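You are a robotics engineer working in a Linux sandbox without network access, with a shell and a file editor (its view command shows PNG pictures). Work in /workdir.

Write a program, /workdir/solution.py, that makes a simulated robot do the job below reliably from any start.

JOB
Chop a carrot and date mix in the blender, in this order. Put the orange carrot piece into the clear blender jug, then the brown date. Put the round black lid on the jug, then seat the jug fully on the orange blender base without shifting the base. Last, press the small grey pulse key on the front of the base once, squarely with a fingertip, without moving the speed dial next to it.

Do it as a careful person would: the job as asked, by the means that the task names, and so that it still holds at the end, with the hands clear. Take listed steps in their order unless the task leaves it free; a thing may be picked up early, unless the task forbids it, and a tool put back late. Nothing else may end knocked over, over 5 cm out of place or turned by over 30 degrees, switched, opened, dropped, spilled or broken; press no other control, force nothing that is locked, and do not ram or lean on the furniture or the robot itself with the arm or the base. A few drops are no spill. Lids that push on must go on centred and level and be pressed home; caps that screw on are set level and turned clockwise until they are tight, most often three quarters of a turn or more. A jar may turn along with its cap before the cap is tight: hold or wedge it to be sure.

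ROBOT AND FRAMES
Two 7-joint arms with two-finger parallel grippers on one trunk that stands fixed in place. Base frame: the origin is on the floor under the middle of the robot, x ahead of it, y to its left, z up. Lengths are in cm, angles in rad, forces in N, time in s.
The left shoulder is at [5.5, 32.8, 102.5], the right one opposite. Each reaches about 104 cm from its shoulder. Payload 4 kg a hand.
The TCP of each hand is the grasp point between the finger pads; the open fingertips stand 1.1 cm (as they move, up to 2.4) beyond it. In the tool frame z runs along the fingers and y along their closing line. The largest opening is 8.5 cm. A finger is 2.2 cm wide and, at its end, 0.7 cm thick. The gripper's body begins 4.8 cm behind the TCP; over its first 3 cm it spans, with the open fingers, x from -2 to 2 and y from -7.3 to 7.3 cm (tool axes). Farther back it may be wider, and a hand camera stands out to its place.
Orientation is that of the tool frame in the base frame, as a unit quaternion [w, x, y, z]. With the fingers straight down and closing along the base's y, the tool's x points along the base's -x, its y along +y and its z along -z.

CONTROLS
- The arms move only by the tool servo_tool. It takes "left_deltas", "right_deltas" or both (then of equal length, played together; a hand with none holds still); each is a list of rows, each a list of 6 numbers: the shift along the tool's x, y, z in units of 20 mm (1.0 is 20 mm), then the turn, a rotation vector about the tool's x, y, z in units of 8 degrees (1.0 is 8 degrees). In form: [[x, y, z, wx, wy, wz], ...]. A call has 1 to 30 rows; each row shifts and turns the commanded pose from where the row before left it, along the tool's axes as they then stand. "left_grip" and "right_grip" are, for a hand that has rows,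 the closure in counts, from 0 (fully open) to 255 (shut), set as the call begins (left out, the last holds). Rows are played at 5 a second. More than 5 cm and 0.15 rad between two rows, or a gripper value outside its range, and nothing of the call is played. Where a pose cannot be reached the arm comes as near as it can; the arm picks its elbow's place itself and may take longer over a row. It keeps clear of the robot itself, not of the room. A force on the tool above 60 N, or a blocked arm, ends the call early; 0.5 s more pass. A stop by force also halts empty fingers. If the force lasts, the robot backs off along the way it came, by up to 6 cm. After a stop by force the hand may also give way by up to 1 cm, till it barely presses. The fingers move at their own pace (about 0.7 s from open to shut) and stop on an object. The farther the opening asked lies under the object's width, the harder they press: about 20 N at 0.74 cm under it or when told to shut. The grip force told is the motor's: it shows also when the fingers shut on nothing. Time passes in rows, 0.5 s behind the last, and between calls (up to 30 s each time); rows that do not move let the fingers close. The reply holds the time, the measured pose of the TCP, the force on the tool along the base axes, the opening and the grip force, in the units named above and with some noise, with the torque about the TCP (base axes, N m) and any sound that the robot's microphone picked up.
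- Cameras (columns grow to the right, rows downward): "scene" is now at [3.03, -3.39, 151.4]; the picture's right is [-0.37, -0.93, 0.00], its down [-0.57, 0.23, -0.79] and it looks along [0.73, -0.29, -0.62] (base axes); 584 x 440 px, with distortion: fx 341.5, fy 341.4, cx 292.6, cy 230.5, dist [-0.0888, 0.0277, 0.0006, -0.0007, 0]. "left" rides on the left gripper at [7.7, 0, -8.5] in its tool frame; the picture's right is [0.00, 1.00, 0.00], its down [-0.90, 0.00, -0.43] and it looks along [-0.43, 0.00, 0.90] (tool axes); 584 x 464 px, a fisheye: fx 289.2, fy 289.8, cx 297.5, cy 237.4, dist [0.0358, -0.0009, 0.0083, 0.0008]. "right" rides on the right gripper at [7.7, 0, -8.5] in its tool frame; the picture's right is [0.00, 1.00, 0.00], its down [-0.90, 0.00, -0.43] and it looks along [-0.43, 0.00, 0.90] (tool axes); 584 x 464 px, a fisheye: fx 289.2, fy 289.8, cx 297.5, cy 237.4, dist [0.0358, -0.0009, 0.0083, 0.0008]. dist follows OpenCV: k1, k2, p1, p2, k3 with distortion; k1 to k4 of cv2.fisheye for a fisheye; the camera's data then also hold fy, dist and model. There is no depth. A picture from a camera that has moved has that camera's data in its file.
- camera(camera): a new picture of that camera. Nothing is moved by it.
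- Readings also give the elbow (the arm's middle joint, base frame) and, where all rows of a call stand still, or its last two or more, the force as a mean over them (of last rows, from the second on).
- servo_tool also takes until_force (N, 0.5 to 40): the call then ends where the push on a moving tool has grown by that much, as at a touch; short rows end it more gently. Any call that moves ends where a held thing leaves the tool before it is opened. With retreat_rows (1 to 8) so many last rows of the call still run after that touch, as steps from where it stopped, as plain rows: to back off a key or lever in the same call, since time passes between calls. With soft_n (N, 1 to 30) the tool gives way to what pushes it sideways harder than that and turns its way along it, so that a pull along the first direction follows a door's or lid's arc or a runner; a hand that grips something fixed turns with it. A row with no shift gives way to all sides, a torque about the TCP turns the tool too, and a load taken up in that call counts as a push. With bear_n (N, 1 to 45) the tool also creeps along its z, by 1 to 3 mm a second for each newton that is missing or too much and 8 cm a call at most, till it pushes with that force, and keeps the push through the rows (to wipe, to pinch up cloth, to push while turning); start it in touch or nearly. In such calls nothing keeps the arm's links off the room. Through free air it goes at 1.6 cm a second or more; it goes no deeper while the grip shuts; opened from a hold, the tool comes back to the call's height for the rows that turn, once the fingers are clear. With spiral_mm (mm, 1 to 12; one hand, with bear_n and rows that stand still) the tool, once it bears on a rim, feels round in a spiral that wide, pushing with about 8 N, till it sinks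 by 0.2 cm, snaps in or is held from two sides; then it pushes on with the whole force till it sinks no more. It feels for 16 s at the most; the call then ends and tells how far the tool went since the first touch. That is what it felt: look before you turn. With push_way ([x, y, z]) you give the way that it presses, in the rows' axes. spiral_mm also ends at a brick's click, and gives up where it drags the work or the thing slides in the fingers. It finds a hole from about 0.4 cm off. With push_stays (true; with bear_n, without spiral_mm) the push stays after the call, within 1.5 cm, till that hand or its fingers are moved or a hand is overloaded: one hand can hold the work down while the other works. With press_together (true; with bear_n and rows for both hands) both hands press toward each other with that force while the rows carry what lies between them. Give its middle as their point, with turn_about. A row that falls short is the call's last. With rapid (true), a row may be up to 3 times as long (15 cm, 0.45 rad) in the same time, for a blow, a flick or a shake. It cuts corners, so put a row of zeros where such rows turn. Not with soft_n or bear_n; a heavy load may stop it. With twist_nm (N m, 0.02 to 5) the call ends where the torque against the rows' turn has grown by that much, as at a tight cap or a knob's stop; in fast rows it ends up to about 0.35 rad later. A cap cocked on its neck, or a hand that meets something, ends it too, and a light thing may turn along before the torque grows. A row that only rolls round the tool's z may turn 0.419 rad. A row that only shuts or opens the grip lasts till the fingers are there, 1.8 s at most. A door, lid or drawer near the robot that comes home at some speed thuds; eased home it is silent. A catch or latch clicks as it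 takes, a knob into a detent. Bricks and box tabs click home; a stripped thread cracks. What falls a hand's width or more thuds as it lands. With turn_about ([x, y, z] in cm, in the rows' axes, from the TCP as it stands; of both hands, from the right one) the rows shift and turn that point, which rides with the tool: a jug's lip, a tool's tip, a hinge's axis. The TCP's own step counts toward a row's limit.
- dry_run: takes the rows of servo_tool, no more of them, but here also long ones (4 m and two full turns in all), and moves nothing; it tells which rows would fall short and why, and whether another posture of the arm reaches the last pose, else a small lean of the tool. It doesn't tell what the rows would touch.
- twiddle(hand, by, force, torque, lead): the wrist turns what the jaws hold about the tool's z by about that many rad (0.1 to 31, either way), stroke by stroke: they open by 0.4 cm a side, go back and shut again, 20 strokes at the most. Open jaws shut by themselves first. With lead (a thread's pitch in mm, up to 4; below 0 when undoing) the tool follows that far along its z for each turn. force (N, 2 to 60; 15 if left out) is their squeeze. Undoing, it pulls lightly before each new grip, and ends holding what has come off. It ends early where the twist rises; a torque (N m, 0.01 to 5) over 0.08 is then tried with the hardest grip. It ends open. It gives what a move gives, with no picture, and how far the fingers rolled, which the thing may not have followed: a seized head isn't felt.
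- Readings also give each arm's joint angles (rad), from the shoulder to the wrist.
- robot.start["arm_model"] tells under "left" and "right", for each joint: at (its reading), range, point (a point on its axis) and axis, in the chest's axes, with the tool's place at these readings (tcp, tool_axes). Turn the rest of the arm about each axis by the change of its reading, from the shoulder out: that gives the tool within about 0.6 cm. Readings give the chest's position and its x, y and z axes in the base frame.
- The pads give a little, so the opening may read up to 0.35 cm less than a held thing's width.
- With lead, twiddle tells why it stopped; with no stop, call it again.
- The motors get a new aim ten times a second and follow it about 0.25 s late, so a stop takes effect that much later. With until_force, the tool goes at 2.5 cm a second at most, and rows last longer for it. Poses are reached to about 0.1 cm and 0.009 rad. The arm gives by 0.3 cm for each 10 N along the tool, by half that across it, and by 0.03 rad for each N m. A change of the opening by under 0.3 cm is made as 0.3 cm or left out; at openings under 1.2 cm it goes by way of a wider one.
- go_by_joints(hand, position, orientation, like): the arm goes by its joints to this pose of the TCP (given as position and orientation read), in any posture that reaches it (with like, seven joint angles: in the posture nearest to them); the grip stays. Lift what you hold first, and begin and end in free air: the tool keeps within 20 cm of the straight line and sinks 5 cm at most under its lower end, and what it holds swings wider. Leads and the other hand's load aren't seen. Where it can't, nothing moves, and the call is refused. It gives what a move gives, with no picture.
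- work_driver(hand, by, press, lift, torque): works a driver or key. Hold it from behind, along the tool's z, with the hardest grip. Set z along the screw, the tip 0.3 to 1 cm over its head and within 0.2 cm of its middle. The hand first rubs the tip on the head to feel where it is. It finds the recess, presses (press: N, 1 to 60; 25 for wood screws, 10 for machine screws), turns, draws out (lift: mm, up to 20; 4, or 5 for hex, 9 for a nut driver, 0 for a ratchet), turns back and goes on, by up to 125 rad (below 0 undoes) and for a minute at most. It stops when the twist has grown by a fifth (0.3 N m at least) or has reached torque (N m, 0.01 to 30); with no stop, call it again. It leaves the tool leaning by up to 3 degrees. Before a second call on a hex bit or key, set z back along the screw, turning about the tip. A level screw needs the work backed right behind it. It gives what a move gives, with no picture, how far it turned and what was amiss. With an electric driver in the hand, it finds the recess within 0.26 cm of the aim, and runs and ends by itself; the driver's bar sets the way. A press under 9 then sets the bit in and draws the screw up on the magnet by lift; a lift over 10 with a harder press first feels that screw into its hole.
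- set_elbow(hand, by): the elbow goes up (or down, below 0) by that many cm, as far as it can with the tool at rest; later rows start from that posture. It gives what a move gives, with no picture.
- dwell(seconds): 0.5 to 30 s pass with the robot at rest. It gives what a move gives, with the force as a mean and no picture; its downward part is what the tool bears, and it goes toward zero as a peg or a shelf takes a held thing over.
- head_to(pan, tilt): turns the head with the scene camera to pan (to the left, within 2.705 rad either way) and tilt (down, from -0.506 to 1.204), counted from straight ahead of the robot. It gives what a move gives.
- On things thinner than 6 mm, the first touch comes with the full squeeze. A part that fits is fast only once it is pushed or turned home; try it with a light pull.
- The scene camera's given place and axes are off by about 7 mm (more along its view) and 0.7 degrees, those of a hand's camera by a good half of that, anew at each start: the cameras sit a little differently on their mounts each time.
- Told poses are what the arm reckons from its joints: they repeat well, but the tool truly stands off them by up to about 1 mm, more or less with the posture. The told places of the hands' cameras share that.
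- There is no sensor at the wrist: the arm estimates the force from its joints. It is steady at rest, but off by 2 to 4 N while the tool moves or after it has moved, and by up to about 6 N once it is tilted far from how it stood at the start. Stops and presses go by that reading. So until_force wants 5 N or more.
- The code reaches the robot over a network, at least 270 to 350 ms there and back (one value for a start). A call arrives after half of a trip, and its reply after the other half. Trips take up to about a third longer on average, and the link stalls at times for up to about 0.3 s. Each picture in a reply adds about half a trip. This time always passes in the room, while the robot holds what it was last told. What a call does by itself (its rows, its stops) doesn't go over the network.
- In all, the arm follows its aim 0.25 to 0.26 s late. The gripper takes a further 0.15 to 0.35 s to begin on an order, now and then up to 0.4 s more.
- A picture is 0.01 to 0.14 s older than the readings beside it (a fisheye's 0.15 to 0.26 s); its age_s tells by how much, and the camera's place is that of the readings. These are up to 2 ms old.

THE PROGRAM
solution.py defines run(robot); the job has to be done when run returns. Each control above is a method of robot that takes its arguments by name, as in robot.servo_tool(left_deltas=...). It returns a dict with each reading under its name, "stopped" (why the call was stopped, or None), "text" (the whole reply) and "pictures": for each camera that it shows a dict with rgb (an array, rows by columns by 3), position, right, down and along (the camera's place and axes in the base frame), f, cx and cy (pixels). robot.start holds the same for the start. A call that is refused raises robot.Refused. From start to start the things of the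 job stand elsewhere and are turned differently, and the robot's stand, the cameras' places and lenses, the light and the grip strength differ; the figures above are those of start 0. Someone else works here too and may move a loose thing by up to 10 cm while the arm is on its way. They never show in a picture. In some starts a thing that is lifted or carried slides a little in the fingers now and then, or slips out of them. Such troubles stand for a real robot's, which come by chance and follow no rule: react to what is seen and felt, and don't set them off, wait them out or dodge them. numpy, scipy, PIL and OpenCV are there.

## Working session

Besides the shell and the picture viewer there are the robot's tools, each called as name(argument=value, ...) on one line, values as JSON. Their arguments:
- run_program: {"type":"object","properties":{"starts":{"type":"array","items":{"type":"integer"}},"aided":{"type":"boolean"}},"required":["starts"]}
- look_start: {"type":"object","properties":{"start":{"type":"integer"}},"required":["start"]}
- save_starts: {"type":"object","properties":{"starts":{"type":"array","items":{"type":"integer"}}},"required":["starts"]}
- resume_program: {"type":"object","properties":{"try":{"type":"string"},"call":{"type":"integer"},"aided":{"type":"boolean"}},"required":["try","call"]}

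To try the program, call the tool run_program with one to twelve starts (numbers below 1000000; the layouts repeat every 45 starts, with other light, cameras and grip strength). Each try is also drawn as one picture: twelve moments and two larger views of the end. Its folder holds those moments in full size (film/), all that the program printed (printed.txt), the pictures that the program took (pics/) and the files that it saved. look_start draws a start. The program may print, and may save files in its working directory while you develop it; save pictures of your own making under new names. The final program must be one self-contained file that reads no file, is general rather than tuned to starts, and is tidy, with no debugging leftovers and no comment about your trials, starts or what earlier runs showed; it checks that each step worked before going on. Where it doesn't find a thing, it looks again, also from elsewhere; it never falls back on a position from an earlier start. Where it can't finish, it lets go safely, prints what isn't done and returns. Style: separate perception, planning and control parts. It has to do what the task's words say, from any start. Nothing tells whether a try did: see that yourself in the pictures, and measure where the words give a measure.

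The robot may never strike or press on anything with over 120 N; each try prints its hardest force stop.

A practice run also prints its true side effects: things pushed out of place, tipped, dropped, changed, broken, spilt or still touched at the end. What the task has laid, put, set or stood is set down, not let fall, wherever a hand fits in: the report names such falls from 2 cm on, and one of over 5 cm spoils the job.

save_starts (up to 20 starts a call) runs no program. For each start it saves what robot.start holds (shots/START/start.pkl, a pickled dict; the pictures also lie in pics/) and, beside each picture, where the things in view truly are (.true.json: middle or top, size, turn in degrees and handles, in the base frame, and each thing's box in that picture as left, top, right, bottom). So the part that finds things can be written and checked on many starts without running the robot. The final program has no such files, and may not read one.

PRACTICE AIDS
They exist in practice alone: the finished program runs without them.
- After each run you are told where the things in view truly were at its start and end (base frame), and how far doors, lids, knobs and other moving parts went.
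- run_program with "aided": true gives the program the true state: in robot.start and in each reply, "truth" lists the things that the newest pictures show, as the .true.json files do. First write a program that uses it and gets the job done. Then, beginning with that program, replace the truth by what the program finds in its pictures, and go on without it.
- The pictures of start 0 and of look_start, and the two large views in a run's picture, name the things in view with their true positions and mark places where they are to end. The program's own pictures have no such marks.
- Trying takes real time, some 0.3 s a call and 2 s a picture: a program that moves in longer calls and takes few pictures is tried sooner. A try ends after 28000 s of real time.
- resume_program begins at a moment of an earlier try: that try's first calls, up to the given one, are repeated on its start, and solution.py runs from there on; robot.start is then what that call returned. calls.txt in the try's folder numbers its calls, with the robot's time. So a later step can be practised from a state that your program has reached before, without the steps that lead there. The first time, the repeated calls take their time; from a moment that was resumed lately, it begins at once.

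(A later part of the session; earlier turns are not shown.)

View /tmp/a.png

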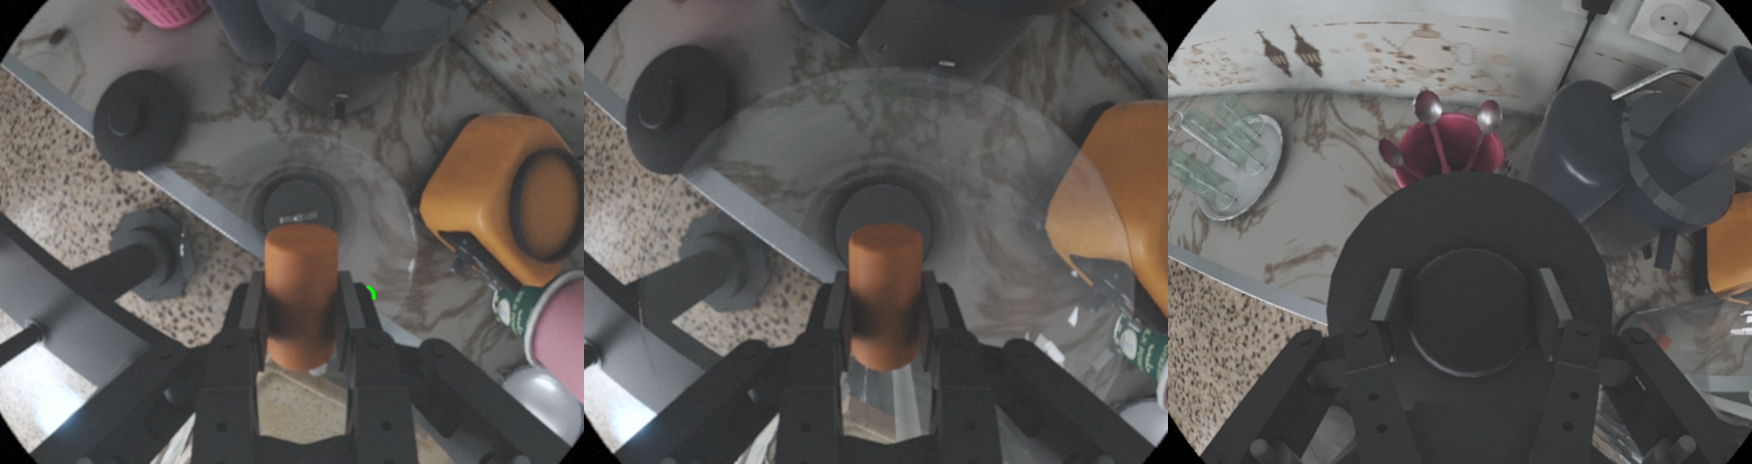

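```bash
cd /workdir && wc -l src/*.py && ls dev runs | head -100
```

```text
# notes (dev only)
Room frame: origin drive xy, x toward wall, y left. th = room yaw in base frame = jar yaw-135 = drive yaw+90.
robot at (-76..-85, 54..67); th ~0+-7 (most), ~+45 (layouts 2,6,15,27,32,35,36), ~-41 (26,42)
counter z 84.9. carrot (-21.3,67.6) 3x3x5.5 along y; date varies (-26..-2, 55..79) 3.8x1.9x1.8; lid (-19,43)(up to y 53) d16 h5.2 knob z89.1
jar axis (-19,21) mouth d14 z109.9, handle dir -135deg r10.6 z100.7; drive z101.5 d11.6, base 19.6x19.8 top 102.9
key (-10.5,-4,96.4) face -10.9, travel .4; dial (-11.1,2.2,95.7) face -11.9
juicer (0.9,33.3) 23x27.4 top 120.9; basket (0,58) d14 top 98 spoons 103; bottles (-50.5,-17) d18.4 top128, (-71.5,-6) d25.6 top134
shots/0..44,47,71,90,116 saved (start.pkl + truth)
  289 src/a_head.py
  217 src/b1_view.py
  129 src/b2_shapes.py
  217 src/b3_find.py
  151 src/b4_kitchen.py
  187 src/c1_plan.py
  187 src/c2_errands.py
  186 src/d_control.py
  422 src/e_job.py
 1985 total
dev:
arm0.py
base.py
build.sh
c_plan_old.py
cam.py
ctl0.py
dateset.py
e1.py
e2.py
e3.py
e4.py
e5.py
e6.py
e7.py
e8.py
ed.py
feas.py
grip.pkl
hang.py
learn_grip.py
learn_shape.py
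lg.sh
lib.py
mall.sh
mk.sh
mock.py
mock_more.py
o0.txt
o1.txt
py
rec.py
room0.py
sheet.py
slide.py
t1.py
t10.py
t11.py
t12.py
t2.py
t3.py
t4.py
t5.py
t6.py
t7.py
t8.py
t9.py
truth.py

runs:
002_start1
005_start0
006_start0
007_start0
008_start0
009_start0
010_start0
011_start0
012_start0
013_start0
014_start0
015_start0
016_start0
017_start1
018_start1
018_start2
019_start0
019_start1
019_start2
019_start26
020_start0
020_start1
020_start2
020_start26
```

```bash
cd /workdir && cat src/e_job.py
```

```text
# ======================================================================================
# The job: looking for things and closing in on them
# ======================================================================================

class Scout:
    """Moves the head and the hands to see things."""

    def __init__(self, machine, eyes):
        self.machine, self.eyes, self.kitchen = machine, eyes, machine.kitchen

    def view(self, camera, of_load=False):
        return self.eyes.view(camera, self.machine.picture(camera), self.machine.arms, of_load)

    def look(self, camera, name, anywhere=False):
        """Note where the things in a new picture are, and give the match of the named one."""
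        view = self.view(camera)
        return {other: self.kitchen.spot(other, view, anywhere and other == name, other == name)
                for other in self.kitchen.loose}[name]

    def aim_hand(self, spot, pitches, distance=34):
        errand = lookouts(spot, pitches, distance)
        arm = self.machine.assign([errand], self.machine.free_arms())
        self.machine.travel(arm, errand)
        return arm

    def check_unmoved(self, name, camera):
        before = self.kitchen.things[name]
        self.kitchen.spot(name, self.view(camera))
        if norm(self.kitchen.things[name].p - before.p) > 1.2:
            raise Missed(f"the {name} has been moved")

    def looks(self, spot, finder, pitches=(40, 55, 25), distance=40):
        """Yields what a finder makes of looks at a spot from about these pitches."""
        for pitch in pitches:
            with suppress(OutOfReach):
                if found := finder(self.view(self.aim_hand(spot, (pitch, pitch + 8, pitch - 8), distance).side)):
                    yield found

    def sees_in_jug(self, arm, name):
        jug = self.kitchen.things["jug"]
        finder = partial(find_in_jug, name, jug=jug)
        return finder(self.view(arm.side)) or any(self.looks(jug.at(3 * UP), finder, (72, 50), 42))

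    def sees_on_counter(self, arm, name):
        """Whether a piece shows anywhere outside the jug, and still does in a closer look."""
        if not any(self.look(camera, name, anywhere=True) for camera in ("scene", arm.side)):
            return False
        return any(self.looks(self.kitchen.things[name].p, partial(self.kitchen.spot, name), (80, 55), 28))

    def first_views(self):
        """Sets of views for as long as the room is unknown: from the start, then with a hand raised."""
        start = self.machine.robot.start
        yield [self.eyes.view(camera, picture, self.machine.arms) for camera, picture in start["pictures"].items()]
        gaze = start["head pan, tilt"][0]
        arms = sorted(self.machine.arms, key=lambda arm: abs(wrap(bearing(arm.pose.p) - gaze)))
        for swing, arm in product((0, -35 * DEG, 35 * DEG), arms):
            with suppress(OutOfReach):
                self.machine.travel(arm, first_lookout(arm.chain, arm.pose, gaze, swing))
            self.machine.face(80 * heading(gaze + swing) + COUNTER * UP)
            yield [self.view("scene"), self.view(arm.side)]

    def survey(self):
        """Find the blender's base, and with it the counter and what else shows on it."""
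        seen = []
        for views in self.first_views():
            seen += views
            if any([self.kitchen.spot("base", view) for view in views]):
                sightings = [(name, view, self.kitchen.spot(name, view, wanted=False))
                             for name, view in product(self.kitchen.loose, seen[::-1])]
                self.eyes.align_head([sighting for sighting in sightings if sighting[2]])
                return self.machine.face(self.kitchen.frame.at([-14, 35, 10]))
        raise Trouble("the blender was not found")

    def sightings(self, name, whole=False):
        """Yields whenever the kitchen has a likely place for a thing: its last one, then after ever wider looks."""
        def knows():
            return name in self.kitchen.things and (self.kitchen.handle_seen or not whole)

        if knows():
            yield
        if self.look("scene", name, anywhere=True) and knows():
            yield
        spots = [self.kitchen.frame.at([-14, y, 3]) for y in (65, 35, 90, 5)]
        if name in self.kitchen.things:
            last = self.kitchen.things[name].p
            spots = [last + (10 if name in ("jug", "base") else 0) * UP] + sorted(spots, key=lambda spot: norm(spot - last))
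        for pitches, spot in product(((80, 62), (42, 28)), spots):
            with suppress(OutOfReach):
                arm = self.aim_hand(spot, pitches)
                if any(self.look(camera, name, spot is not spots[0] or name not in self.kitchen.things) and knows()
                       for camera in (arm.side, "scene")):
                    yield

    def locate(self, name, whole=False):
        for _ in self.sightings(name, whole):
            return self.kitchen.things[name]
        raise Trouble(f"the {name} was not found")

    def sight(self, arm, name, rough=False):
        """A thing's pose as the arm's own camera now shows it; where a rough one will do, the head may stand in."""
        if match := self.look(arm.side, name):
            self.kitchen.things[name] = match.pose
        return self.kitchen.things[name] if match or (rough and self.look("scene", name)) else None

    def close_in(self, name, errand_for, arms=None, later=(), whole=False, rough=False):
        """Bring a hand to the beginning of an errand, till a look shows the thing where the errand was planned for.

        Gives the arm and the errand's poses, set right by that look."""
        for _ in islice(self.sightings(name, whole), 3):
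            arm, thing = None, self.kitchen.things[name]
            for _ in range(6):
                errand = errand_for(thing)
                arm, joint_cost = (arm, 2.0) if arm else (self.machine.assign([errand, *later], arms), 0.5)
                poses = self.machine.travel(arm, errand, joint_cost)
                seen = self.sight(arm, name, rough)
                if seen is None or (whole and not self.kitchen.handle_seen):
                    break
                if seen.gap_to(thing, 4) < 1.2:
                    return arm, [seen @ thing.inverse() @ pose for pose in poses]
                arm, thing = arm if seen.gap_to(thing, 4) < 4 else None, seen
        raise Trouble(f"the {name} was not found")

    def look_again(self, arm, name, poses):
        """Poses set right by a last look from close by."""
        thing = self.kitchen.things[name]
        seen = self.sight(arm, name)
        if seen is None or seen.gap_to(thing, 4) > 1.5:
            raise Missed(f"the {name} is not where it was")
        return [seen @ thing.inverse() @ pose for pose in poses]


# ======================================================================================
# The job: its steps
# ======================================================================================

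def sits_in(pose, seat, play):
    """Whether a thing is level and down in its seat, within that sideways play."""
    offset = pose.p - seat.p
    return norm(offset[:2]) < play and offset[2] < 0.5 and pose.tilt < 3.5 * DEG


class Cook:
    """Does the steps of the job; each one checks its outcome and raises Trouble if it has not worked."""

    def __init__(self, robot):
        self.kitchen = Kitchen()
        self.machine = Machine(robot, self.kitchen)
        self.scout = Scout(self.machine, Eyes(robot.start["pictures"]))
        self.things = self.kitchen.things
        self.lid_home = None
        self.lid_press = 12.0
        self.key_touched = False

    def attempt(self, step, tries):
        """Do a step, and do it again from a safe state if it fails."""
        for left in reversed(range(tries)):
            try:
                return step()
            except (Trouble, self.machine.robot.Refused) as trouble:
                print(f"Trouble: {trouble}.")
                self.make_safe(keep_load=left and isinstance(trouble, Missed) and not self.machine.holder("jug"))
                if not left or self.key_touched or self.machine.holder("jug"):
                    raise

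    def make_safe(self, keep_load):
        """Take the hands out of tight places, and put back what they hold."""
        for arm, action in product(self.machine.arms, [self.back_out] if keep_load else [self.back_out, self.put_back]):
            try:
                action(arm)
            except (Trouble, self.machine.robot.Refused) as trouble:
                print(f"Trouble: {trouble}.")

    def back_out(self, arm):
        way, arm.way_out = arm.way_out, []
        if way:
            arm.move(way, CAREFUL)

    def put_back(self, arm):
        load = arm.load
        if load is not None:
            over, = self.machine.travel(arm, set_downs(load))
            arm.move([over.shifted(-3.2 * UP)], SLOW / 2, 1.7 * TOUCH)
            self.kitchen.expect(load.name, arm.pose @ load.grip)
            if load.name == "jug":
                self.unhook(arm)
            else:
                self.let_go(arm, arm.opening + 2, [arm.pose.back(10)])

    def let_go(self, arm, opening, way_out):
        arm.load, arm.way_out = None, way_out
        arm.set_opening(opening)
        self.back_out(arm)

    def pinch(self, arm, name, poses, widths):
        """Go down on a thing, shut the fingers on it and lift it."""
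        hover, grasp, lifted = poses[:3]
        arm.way_out, opening = [hover], arm.opening
        if arm.move([grasp.back(5), grasp], SLOW, TOUCH):
            if norm(arm.pose.p - grasp.p) > 0.5:
                raise Trouble(f"a finger met something on the way to the {name}")
            arm.move([arm.pose.shifted(0.3 * UP)], SLOW)
        arm.set_opening(0)
        if not widths[0] < arm.opening < widths[1]:
            arm.set_opening(opening)
            raise Trouble(f"the fingers missed the {name}")
        thing = self.kitchen.take_away(name)
        if name == "lid":
            thing = thing.turned(thing.R[:, 2] * (bearing(grasp.R[:, 0]) - thing.yaw), thing.p)
        grip = arm.pose.inverse() @ thing
        home = Pose.upright(thing.p if thing.p[2] < COUNTER + 5 else self.lid_home.p, thing.yaw)
        arm.load, arm.way_out = Load(name, Pose(grip.p * [1, 0, 1], grip.R), home, arm.opening), [lifted]
        self.back_out(arm)
        return arm

    def regrip(self, arm, finder):
        """See how the held thing now lies in the hand."""
        view = self.scout.view(arm.side, of_load=True)
        match = finder(view, arm.pose @ arm.load.grip)
        if match is None or match.pose.tilt > 20 * DEG:
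            raise Trouble(f"the {arm.load.name} does not lie right in the hand")
        arm.load.grip = arm.pose.inverse() @ match.pose
        return view

    def take_piece(self, name):
        length, radius, _ = PIECES[name]
        later = [piece_releases(self.scout.locate("jug"))]
        arm, poses = self.scout.close_in(name, partial(piece_grasps, name), later=later)
        return self.pinch(arm, name, poses, (0.6 * radius, 2 * length + 1))

    def put_in(self, name):
        """Put the carrot or the date into the jug."""
        arm = self.machine.holder(name) or self.take_piece(name)
        try:
            _, (hover, low) = self.scout.close_in("jug", piece_releases, [arm], rough=True)
            arm.way_out = [hover]
            if arm.move([low], SLOW, TOUCH):
                raise Missed("the hand met the jug")
            self.scout.check_unmoved("jug", arm.side)
            released = arm.unload()
        except Slipped:
            if norm((arm.pose.p - self.things["jug"].p)[:2]) > 12:
                raise
            released = None
        self.let_go(arm, arm.opening + 1.5, arm.way_out)
        if not (self.scout.sees_in_jug(arm, name) or (released and not self.scout.sees_on_counter(arm, name))):
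            raise Trouble(f"the {name} is not in the jug")
        self.kitchen.take_away(name)

    def take_lid(self):
        jug = self.scout.locate("jug")
        self.lid_home = self.lid_home or self.scout.locate("lid")
        arm, poses = self.scout.close_in("lid", lambda lid: lid_grasps(lid, jug, self.lid_home))
        return self.pinch(arm, "lid", poses, (2 * KNOB_RADIUS - 0.8, 2 * KNOB_RADIUS + 0.6))

    def put_lid_on(self):
        arm = self.machine.holder("lid") or self.take_lid()
        _, (_, over, *_) = self.scout.close_in("jug", lambda jug: lid_placings(jug, arm.load, self.lid_home), [arm])
        seated = Pose.upright(self.things["jug"].at(LID_ON_JUG.p), (over @ arm.load.grip).yaw)
        first, *entry = lid_entry(seated)
        arm.move([over], CAREFUL)
        self.regrip(arm, find_held_lid)
        arm.way_out = [over]
        arm.carry([first], SLOW)
        self.scout.check_unmoved("jug", "scene")
        self.regrip(arm, find_held_lid)
        arm.way_out = [arm.pose, over]
        if arm.carry([first] + entry, 0.7 * SLOW, TOUCH):
            raise Missed("the lid met the jug's rim")
        if not arm.carry([seated.shifted(-2 * UP)], SLOW / 4, self.lid_press):
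            raise Missed("the lid has not come to bear on the jug")
        self.kitchen.lidded = True
        self.let_go(arm, FULL_OPENING, [arm.pose.back(8)])
        self.check_lid()

    def check_lid(self):
        jug, lid = self.things["jug"], None
        for jug, lid in islice(self.scout.looks(jug.at(14 * UP), partial(find_lid_on_jug, jug=jug)), 2):
            self.kitchen.expect("jug", jug)
            if sits_in(lid, jug @ LID_ON_JUG, 0.8):
                return
        self.kitchen.lidded = False
        self.kitchen.expect("lid", lid or jug @ LID_ON_JUG)
        self.lid_press = min(self.lid_press + 14, 40)
        raise Trouble("the lid is not home")

    def present_handle(self):
        """Turn the standing jug till a hand can carry it by its handle."""
        def cost(by):
            return self.machine.best_arm([hooks(jug.turned(UP * by, jug.p), self.things["base"])])[0]

        for _ in range(4):
            jug = self.scout.locate("jug", whole=True)
            costs = {0: cost(0) - 0.7}
            for by in sorted(both_ways(25, 45, 65, 90, 130, 170), key=abs):
                if min(costs.values()) > 1.3 + 0.3 * abs(by):
                    costs[by] = cost(by) + 0.3 * abs(by)
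            by = np.clip(min(costs, key=costs.get), -65 * DEG, 65 * DEG)
            if by == 0:
                return
            arm, (halt, pinch, *arc, away) = self.scout.close_in("jug", partial(jug_turnings, by=by), whole=True)
            arm.way_out = [halt]
            if arm.move([pinch.back(5), pinch], SLOW, TOUCH):
                raise Trouble("a finger met the jug")
            arm.set_opening(0)
            try:
                if arm.opening < HANDLE_RADIUS:
                    raise Trouble("the fingers missed the jug's handle")
                arm.move(arc, SLOW)
            finally:
                self.let_go(arm, 4.0, [arm.pose.back(8)])
            self.kitchen.expect("jug", self.things["jug"].turned(UP * by, self.things["jug"].p))
            self.scout.look(arm.side, "jug")

    def hook_jug(self):
        """Pass the fingers through the handle, spread them and lift the jug a little. Gives the arm and its way on."""
        arm, (halt, *poses) = self.scout.close_in("jug", lambda jug: hooks(jug, self.things["base"]), whole=True)
        arm.way_out = [halt]
        arm.move(poses[:1], CAREFUL)
        before, inside, deep, loaded, raised, middle, over, *_ = self.scout.look_again(arm, "jug", poses)
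        arm.way_out = [before, halt]
        for way, opening in (([inside.back(4), inside], 7.0), ([deep], FULL_OPENING)):
            if arm.move(way, SLOW, TOUCH):
                raise Trouble("a finger met the jug")
            arm.set_opening(opening)
        if not find_hooked_jug(self.scout.view(arm.side), self.things["jug"]):
            arm.set_opening(7.0)
            raise Trouble("the fingers missed the jug's handle")
        home, unloaded = self.kitchen.take_away("jug"), arm.force
        arm.load, arm.way_out = Load("jug", loaded.inverse() @ home, home), []
        arm.move([loaded, loaded.shifted(2 * UP)], SLOW / 2)
        if (unloaded - arm.force)[2] < JUG_WEIGHT / 2:
            raise Trouble("the jug does not hang on the fingers")
        return arm, [arm.pose, raised, middle, over]

    def unhook(self, arm):
        jug, arm.load = arm.pose @ arm.load.grip, None
        before, inside, deep, _ = (jug @ pose for pose in hook_poses(np.sign(jug.R[:, 1] @ arm.pose.R[:, 2])))
        arm.way_out = [inside, before]
        arm.move([deep], SLOW / 2)
        arm.set_opening(6.0)
        arm.move([inside], SLOW)
        self.let_go(arm, 1.5, [before])

    def seat_jug(self):
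        self.present_handle()
        arm, way = self.hook_jug()
        self.kitchen.spot("base", self.regrip(arm, find_hooked_jug))
        over = way[-1] @ arm.load.grip
        seat = Pose(self.things["base"].at(JUG_ON_BASE.p), over.R)
        if norm((over.p - seat.p)[:2]) > 4:
            raise Trouble("the base has been moved")
        arm.move(way[1:], CAREFUL)
        arm.way_out = way[::-1]
        self.scout.check_unmoved("base", "scene")
        self.lower_jug(arm, seat)
        self.kitchen.expect("jug", seat)
        self.unhook(arm)
        self.check_jug()

    def lower_jug(self, arm, seat):
        """Lower the jug into the base's ring; where the ring takes its weight too early, try again a little aside."""
        for aside in [np.zeros(3), *0.9 * heading(seat.yaw + np.array([90, 270, 150, 330, 30, 210]) * DEG)]:
            self.regrip(arm, find_hooked_jug)
            arm.carry([seat.shifted(aside + 2.5 * UP)], SLOW)
            hanging = arm.force
            arm.carry([seat.shifted(aside + 0.6 * UP)], SLOW / 2, 1.7 * TOUCH)
            if (arm.force - hanging)[2] < JUG_WEIGHT / 3:
                for depth in (0.15, 0.45, 0.75):
                    arm.carry([seat.shifted(aside - depth * UP)], SLOW / 2, 1.7 * TOUCH)
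                    if (arm.force - hanging)[2] > JUG_WEIGHT * 2 / 3:
                        return
            arm.move([arm.pose.shifted(3 * UP)], SLOW)
        raise Trouble("the jug does not go down into the base")

    def check_jug(self):
        finder = partial(find_jug_on_base, jug=self.things["jug"], base=self.things["base"])
        for base, jug in islice(self.scout.looks(self.things["jug"].at(6 * UP), finder), 2):
            self.kitchen.expect("jug", jug)
            if sits_in(jug, base @ JUG_ON_BASE, 1.1):
                return
        raise Trouble("the jug is not seated")

    def pulse(self):
        """Press the key: in small steps, since the base slides easily, and only till it clicks."""
        arm, (halt, touch) = self.scout.close_in("base", key_presses)
        inward, clicks = self.things["base"].R[:, 0], self.machine.clicks
        arm.way_out = [halt]
        arm.move([touch.shifted(-2.5 * inward)], SLOW)
        touch, = self.scout.look_again(arm, "base", [touch])
        arm.move([touch.shifted(-1.2 * inward), touch.shifted(-0.45 * inward)], SLOW / 2)
        arm.servo([], still=3)
        free = arm.force
        while not self.key_touched and (arm.pose.p - touch.p) @ inward < 0.9:
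            arm.servo([arm.pose.shifted(0.12 * inward)], still=2)
            self.key_touched = self.machine.clicks > clicks or (free - arm.force) @ inward > TOUCH
        if self.machine.clicks == clicks:
            raise Trouble("the key did not click")
        arm.servo([arm.pose.shifted(depth * inward) for depth in (0.1, 0.1, 0.1, -0.4, -1.2)])
        self.back_out(arm)

    def stand_back(self):
        arm = self.machine.arms[0]
        with suppress(OutOfReach):
            self.machine.travel(arm, lookouts(self.things["jug"].p, (30, 45, 15), 42))


def run(robot):
    cook = Cook(robot)
    steps = [("find the blender", cook.scout.survey, 1),
             ("put the carrot into the jug", partial(cook.put_in, "carrot"), 5),
             ("put the date into the jug", partial(cook.put_in, "date"), 5),
             ("put the lid on", cook.put_lid_on, 5),
             ("seat the jug on the base", cook.seat_jug, 4),
             ("press the pulse key", cook.pulse, 3),
             ("take the hand away", cook.stand_back, 1)]
    for number, (_, step, tries) in enumerate(steps):
        try:
            cook.attempt(step, tries)
        except (Trouble, robot.Refused):
            print("Not done: " + "; ".join(what for what, _, _ in steps[number:]) + ".")
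            return
    print("Done.")
```

```bash
cd /workdir && cat src/d_control.py src/c2_errands.py
```

```text
# ======================================================================================
# Control
# ======================================================================================

FAST, CAREFUL, SLOW = 3.0, 1.5, 0.5
TOUCH = 8.0


class Arm:
    """One arm with its gripper, what it holds, and the poses that lead it out of a tight place."""

    def __init__(self, machine, side):
        self.machine, self.side = machine, side
        self.chain = Chain(machine.readings, side)
        self.load = None
        self.way_out = []

    def reading(self, name):
        return np.array(self.machine.readings[f"{self.side}_{name}"], float)

    @property
    def pose(self):
        return Pose(self.reading("position"), Rotation.from_quat(np.roll(self.reading("orientation"), -1)).as_matrix())

    @property
    def q(self):
        return self.reading("joint angles")

    @property
    def opening(self):
        return float(self.reading("gripper_width"))

    @property
    def force(self):
        return self.reading("ft_force")

    def hand(self, opening=None):
        """Balls that cover the hand and its load."""
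        balls = hand_balls(self.opening if opening is None else opening)
        return balls if self.load is None else np.vstack([balls, self.load.balls()])

    def servo(self, poses, still=1, **more):
        """Play one row for each pose, and then some rows at rest."""
        steps = [start.inverse() @ end for start, end in zip([self.pose] + poses, poses)]
        rows = [np.r_[step.p / 2, turn_vector(step.R) / (8 * DEG)].tolist() for step in steps] + [[0.0] * 6] * still
        return self.machine.call("servo_tool", **{f"{self.side}_deltas": rows}, **more)

    def unload(self):
        """Note that the load has left the hand and should be somewhere below it."""
        load, self.load = self.load, None
        self.machine.kitchen.expect(load.name, Pose(np.r_[self.pose.p[:2], COUNTER]))
        return load

    def check_hold(self):
        if self.load is not None and self.opening < 0.4 * self.load.width:
            raise Slipped(f"the {self.unload().name} slipped out of the fingers")

    def set_opening(self, opening):
        counts = int(round(255 * (1 - np.clip(opening / FULL_OPENING, 0, 1))))
        self.servo([], still=7, **{f"{self.side}_grip": counts})

    def move(self, poses, step=FAST, until_force=None):
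        """Pass poses in straight lines, by rows of that length. Tells whether a touch ended the move."""
        guard = {} if until_force is None else {"until_force": until_force}
        stalls = 0
        while stalls < 3:
            way = [pose for start, end in zip([self.pose] + poses, poses) for pose in start.steps_to(end, step, step / 25)]
            stopped = self.servo(way[:29], **guard)["stopped"] or ""
            if "as much as was asked" in stopped:
                return True
            if "blocked" in stopped or "force" in stopped:
                raise Trouble(f"the {self.side} arm met something")
            reached = int(np.argmin([self.pose.gap_to(pose, 10) - 0.02 * i for i, pose in enumerate(way[:29])]))
            if len(way) <= 29 and self.pose.gap_to(way[-1], 10) < 0.35 + 0.2 * stalls:
                return False
            stalls += reached < 10
            poses = way[min(reached + 1, len(way) - 1):]
        raise Trouble(f"the {self.side} arm does not get to its aim")

    def carry(self, poses, step, until_force=None):
        """Move such that the load passes these poses."""
        return self.move([pose @ self.load.grip.inverse() for pose in poses], step, until_force)

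    def swing(self, q, splits=2):
        """Go by the joints to a posture. Tells whether the arm is then in it."""
        goal = self.chain.pose(q)
        try:
            reply = self.machine.call("go_by_joints", hand=self.side, position=goal.p.tolist(), like=q.tolist(),
                                      orientation=np.roll(Rotation.from_matrix(goal.R).as_quat(), 1).tolist())
        except self.machine.robot.Refused:
            return splits > 0 and self.swing((self.q + q) / 2, splits - 1) and self.swing(q, splits - 1)
        if reply["stopped"]:
            raise Trouble(f"the {self.side} arm was stopped on its way")
        return np.abs(self.q - q).max() < 0.3


class Machine:
    """The robot with its newest readings, and its moves through the free room."""

    def __init__(self, robot, kitchen):
        self.robot, self.kitchen = robot, kitchen
        self.readings = dict(robot.start)
        self.clicks = 0
        self.arms = [Arm(self, side) for side in SIDES]

    def call(self, control, **arguments):
        reply = getattr(self.robot, control)(**arguments)
        self.readings.update(reply)
        self.clicks += "click" in reply["text"]
        for arm in self.arms:
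            arm.check_hold()
        return reply

    def picture(self, camera):
        return self.call("camera", camera=camera)["pictures"][camera]

    def face(self, spot):
        sight = spot - self.robot.start["pictures"]["scene"]["position"][2] * UP
        self.call("head_to", pan=float(bearing(sight)), tilt=float(np.arctan2(-sight[2], norm(sight[:2]))))

    def other(self, arm):
        return self.arms[arm is self.arms[0]]

    def holder(self, name):
        return next((arm for arm in self.arms if arm.load and arm.load.name == name), None)

    def free_arms(self):
        return [arm for arm in self.arms if arm.load is None]

    def planner(self, arm, errand, alone=False, over_counter=False):
        other = self.other(arm)
        fixed = [Rod(other.chain.shoulder, other.chain.shoulder - 30 * UP, 7.0)]
        fixed += [] if alone else arm_obstacles(other.chain, other.q)
        fixed += [self.kitchen.drop] if over_counter else []
        return ArmPlanner(arm.chain, arm.q, arm.hand(errand.opening), fixed + self.kitchen.obstacles({}),
                          fixed + self.kitchen.obstacles(errand.margins) + errand.keep_clear)

    def best_arm(self, errands, arms=None):
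        """The cost of the errands for the arm that suits them best, that arm and its plans."""
        best = np.inf, None, []
        for arm, extra in zip(arms or self.arms, (0, 0.3)):
            plans = []
            for errand in errands:
                if extra + sum(plan.cost for plan in plans) + 0.4 < best[0]:
                    plans += self.planner(arm, errand, alone=True).plans(errand.options)[:1]
            cost = extra + sum(plan.cost for plan in plans)
            if len(plans) == len(errands) and cost < best[0]:
                best = cost, arm, plans
        return best

    def assign(self, errands, arms=None):
        """Choose the arm for the errands, and take the other one out of its way."""
        _, arm, plans = self.best_arm(errands, arms)
        if arm is None:
            raise OutOfReach("neither arm finds room for it")
        other = self.other(arm)
        self.arms = [arm, other]
        postures = np.vstack([plan.postures[::-4] for plan in plans] + [plan.postures[0] for plan in plans])
        swept = [solid for q in postures for solid in arm_obstacles(arm.chain, q)]
        rest = rests(other.chain, other.pose, [Group(swept, 8.0)])
        if self.planner(other, rest).gaps(other.q, rest.keep_clear)[0, 0] < 0.6:
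            self.travel(other, rest)
        return arm

    def travel(self, arm, errand, joint_cost=0.5):
        """Take an arm to the beginning of the best option, and give that option's poses."""
        if errand.opening is not None and errand.opening < arm.opening - 0.3:
            arm.set_opening(errand.opening)
        loaded = over_counter = arm.load is not None
        for routes in range(6):
            planner = self.planner(arm, errand, over_counter=over_counter)
            plan, route = planner.first_passable(planner.plans(errand.options, joint_cost + routes + loaded))
            if plan is None and not over_counter:
                break
            if plan is None:
                over_counter = False
                continue
            if route is None:
                arm.move(plan.lead)
                if errand.opening is not None and errand.opening > arm.opening + 0.3:
                    arm.set_opening(errand.opening)
                return plan.option.poses
            all(arm.swing(q) for q in route)
        raise OutOfReach(f"the {arm.side} arm finds no free way")


# ======================================================================================
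# Planning: the ways in which each thing can be taken and put down
# ======================================================================================

@dataclass(eq=False)
class Errand:
    """The options for a step, the fingers' opening in it, and the margins of the things that it comes close to."""
    options: list
    opening: float = None
    margins: dict = field(default_factory=dict)
    keep_clear: list = field(default_factory=list)


@dataclass(eq=False)
class Load:
    """A held thing: its pose in the tool frame, where it was taken from, and the opening that it keeps up."""
    name: str
    grip: Pose
    home: Pose
    width: float = 0.0

    def balls(self):
        """Balls that cover the thing, the last one in its middle."""
        if self.name in PIECES:
            length, radius, _ = PIECES[self.name]
            balls = [(side * (length - radius), 0, radius, radius) for side in (-1, 1, 0)]
        else:
            balls = [(*place[:2], 2.2, 2.0) for place in np.vstack([6.4 * ROUND[::3], 3.4 * ROUND[::6], UP])]
        if self.name == "jug":
            balls = [(x, y, z + LID_ON_JUG.p[2], r) for x, y, z, r in balls[:16:2]] + [(0, 0, 6, 5.7), (0, 0, 15, 6.6)]
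        balls = np.array(balls, float)
        return np.column_stack([self.grip.at(balls[:, :3]), balls[:, 3]])


def both_ways(*angles):
    """Angles given in degrees, each with both signs."""
    return np.unique(np.outer(angles, [1, -1])) * DEG


def all_round(step):
    return np.arange(0, 360, step) * DEG


def reach_down(axes, middle, floor, openings):
    """The tool pose with these axes that has a point between its pads and no finger corner below a floor."""
    corners = [(x, side * (opening / 2 + 0.7), fingertip(opening))
               for x in (-1.1, 1.1) for side in (-1, 1) for opening in openings]
    pose = Pose(middle + 0.9 * axes[2, 0] * axes[:, 0], axes)
    return pose.back((pose.at(corners)[:, 2].min() - floor) / axes[2, 2])


def first_lookout(chain, tool, gaze, swing):
    """Raise a hand from its start pose, so that its camera faces where the head looks."""
    wrist = tool.at(chain.wrist)
    wrist = 41 * heading(bearing(wrist) + np.clip(wrap(gaze - bearing(wrist)) / 2, -0.2, 0.2)) + wrist[2] * UP
    poses = [tool_pose(wrist, gaze + swing, pitch * DEG, roll).back(chain.wrist[2])
             for pitch in (40, 50) for roll in (0, np.pi)]
    return Errand([Option([pose], 0.1 * tool.angle_to(pose) - 0.05 * (pose.p - tool.p)[2]) for pose in poses])


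def lookouts(spot, pitches, distance):
    """Poses from which a hand's camera has a spot in free view, looking down by one of these pitches."""
    sight = Pose(np.array([7.7, 0, -8.5]), turn([0, -14 * DEG, 0])).back(-distance)
    return Errand([Option([tool_pose(spot, yaw, pitch * DEG, roll) @ sight.inverse()], 0.005 * abs(pitch - pitches[0]))
                   for yaw in all_round(30) for pitch in pitches for roll in (0, np.pi)], FULL_OPENING)


def rests(chain, tool, keep_clear):
    """Poses in front of its own shoulder in which an arm can wait."""
    poses = [tool_pose(chain.shoulder + radius * heading(yaw) + rise * UP, yaw, pitch * DEG, roll).back(chain.wrist[2])
             for yaw in both_ways(0, 25, 50, 75, 100) for radius, rise in ((22, 48), (32, 42), (28, 56))
             for pitch in (90, 60) for roll in all_round(90)]
    return Errand([Option([pose], 0.005 * norm(pose.p - tool.p) + 0.1 * pose.angle_to(tool)) for pose in poses],
                  keep_clear=keep_clear)


def piece_grasps(name, piece):
    """Hover, take and lift, best from straight above and across the piece's length."""
    length, radius, height = PIECES[name]
    opening, options = 2 * np.hypot(length, radius) + 0.7, []
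    for askew, flip, lean, sideways in product(both_ways(0, 20, 40, 65), (0, np.pi), both_ways(0, 12, 24, 36),
                                               both_ways(0, 8)):
        axes = tool_pose(piece.p, piece.yaw + askew + flip, np.pi / 2 - lean).R @ turn([sideways, 0, 0])
        grasp = reach_down(axes, piece.p + height * UP, COUNTER + 0.15 * height, (opening, 2 * radius))
        cost = (askew / 0.7) ** 2 + (lean / 0.55) ** 2 / radius + (sideways / 0.2 / radius) ** 2
        options.append(Option([grasp.back(8), grasp, grasp.shifted(6 * UP)], cost))
    return Errand(options, opening, {name: 0})


def piece_releases(jug):
    """Hover over the jug, then reach into its mouth as deep as the hand fits."""
    options = []
    for yaw, lean, depth in product(all_round(30), both_ways(0, 15, 30, 45, 57), (3.5, 2, 0)):
        low = tool_pose(jug.at(UP * (JUG_WALL[1][1] - depth)) - lean * heading(yaw), yaw, np.pi / 2 - lean)
        options.append(Option([low.shifted(UP * (depth + 7.5)), low], 0.15 * (3.5 - depth) + 0.7 * lean ** 2))
    return Errand(options, None, {"jug": 1.2, "handle": 1.2})


def set_downs(load):
    """Bring a load over the place where it was taken, or over a free place near it."""
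    shifts = [np.zeros(3)] + [radius * heading(yaw) for radius in (3, 7, 12) for yaw in all_round(45)]
    return Errand([Option([load.home.shifted(shift + 3 * UP) @ load.grip.inverse()], 0.05 * norm(shift)) for shift in shifts])


def lid_entry(seated):
    """The lid's way into the jug's mouth: its near edge first, which centres it, and then level."""
    ahead = seated.R[:, 0]
    tilted = seated.turned(-10 * DEG * seated.R[:, 1], seated.at([-6.9, 0, LID_DISC[1]]))
    return [tilted.shifted(0.9 * ahead + 2.5 * UP), tilted.shifted(0.9 * ahead + 0.6 * UP),
            tilted.shifted(-0.1 * ahead + 0.3 * UP), seated.shifted(0.3 * UP)]


def lid_way(jug, home, yaw):
    """The lid's poses from a halt beside the jug, where it does not hide the jug from the hand, to its seat."""
    seated = Pose.upright(jug.at(LID_ON_JUG.p), yaw)
    over = seated.shifted(6 * UP)
    return [over.shifted(30 * unit((home.p - jug.p) * [1, 1, 0])), over] + lid_entry(seated)


def lid_grasps(lid, jug, home):
    """Hover, take the knob and lift, in such a way that the lid can then be put on."""
    options = []
    for yaw, pitch, swing in product(all_round(20), (85, 72, 60, 50), both_ways(0, 30)):
        grasp = reach_down(lid.R @ tool_pose(lid.p, yaw - lid.yaw, pitch * DEG).R, lid.at(4.4 * UP), lid.p[2] + 3.2,
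                           [2 * KNOB_RADIUS])
        in_lid = Pose.upright(lid.p, yaw).inverse() @ grasp
        way = [pose @ in_lid for pose in lid_way(jug, home, yaw + swing)]
        options.append(Option([grasp.back(8), grasp, grasp.shifted(5 * UP)] + way, 0.01 * (85 - pitch) + 0.2 * abs(swing)))
    return Errand(options, FULL_OPENING, {"lid": 0, "jug": 1.0})


def lid_placings(jug, load, home):
    in_lid = load.grip.inverse()
    return Errand([Option([pose @ in_lid for pose in lid_way(jug, home, yaw)]) for yaw in all_round(15)],
                  None, {"jug": 0, "handle": 0})


def jug_ways(jug, base):
    """The jug's poses up, across in front of the base and down onto it, and the cost of each such way."""
    seat = base.at(JUG_ON_BASE.p)
    over = seat + 4.5 * UP
    raised = np.r_[jug.p[:2], over[2]]
    for swing, bulge in product(both_ways(0, 15, 30, 50, 75), (0.2, 0.05)):
        middle = (raised + over) / 2 - bulge * norm(over - raised) * base.R[:, 0]
        yield ([Pose.upright(place, jug.yaw + share * swing)
                for place, share in ((raised, 0), (middle, 0.5), (over, 1), (seat, 1))], 0.3 * abs(swing) + 0.2 - bulge)


def hook_poses(side):
    """In the jug's frame: the hand before the handle, its shut fingers in it, deep enough to spread, and bearing it."""
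    inside, deep, loaded = (tool_pose((radius, 0, height), side * 93 * DEG, -2 * DEG, side * roll * DEG).back(-depth)
                            for radius, height, roll, depth in ((8.15, 15.95, 96, -0.3), (8.25, 15.95, 96, 1.0),
                                                                (8.1, 16.1, 99, 1.0)))
    return [inside.back(5.5), inside, deep, loaded]


def hooks(jug, base):
    """Halt, then pass both fingers through the handle, one over the other, such that the jug can then be seated."""
    options, halts = [], ((8, 2, 0), (5, 8, 0), (2, 14, 0), (7, 3, 20))
    for side, (back, up, swing), (way, cost) in product((1, -1), halts, jug_ways(jug, base)):
        before, *_, loaded = poses = hook_poses(side)
        halt = before.turned(-side * swing * DEG * UP, before.p).back(back).shifted([0.2 * swing, 0, up])
        options.append(Option([jug @ pose for pose in [halt] + poses] + [pose @ loaded for pose in way] + [way[-1] @ before],
                              cost + 0.02 * up))
    return Errand(options, 0.0, {"jug": 0, "handle": 0})


def jug_turnings(jug, by):
    """Pinch the handle and lead it round the standing jug."""
    options = []
    for angle, pitch in product(both_ways(0, 20, 40), (10, 25, 40, 55)):
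        pinch = jug @ tool_pose((JUG_HANDLE[3][0], 0, 17), np.pi + angle, pitch * DEG).back(1.0)
        arc = [pinch.turned(UP * by * share, jug.p) for share in (0, 0.25, 0.5, 0.75, 1)]
        if abs(angle) + pitch * DEG < 70 * DEG:
            options.append(Option([pinch.back(8)] + arc + [arc[-1].back(8)], angle ** 2 + 0.004 * pitch))
    return Errand(options, 4.0, {"jug": 0.5, "handle": 0})


def key_presses(base):
    """Halt before the key, then touch it with the shut fingers, as squarely as there is room for."""
    options = []
    for yaw, pitch, roll in product(both_ways(0, 4, 8, 13, 20), np.array([0, 5, 10, 16]) * DEG, both_ways(0, 90)):
        touch = base @ tool_pose(KEY_FACE, yaw, pitch, roll).back(fingertip(0))
        options.append(Option([touch.shifted(-7 * base.R[:, 0]), touch], (np.hypot(yaw, pitch) / 0.22) ** 2))
    return Errand(options, 0.0, {"base": 0})
```

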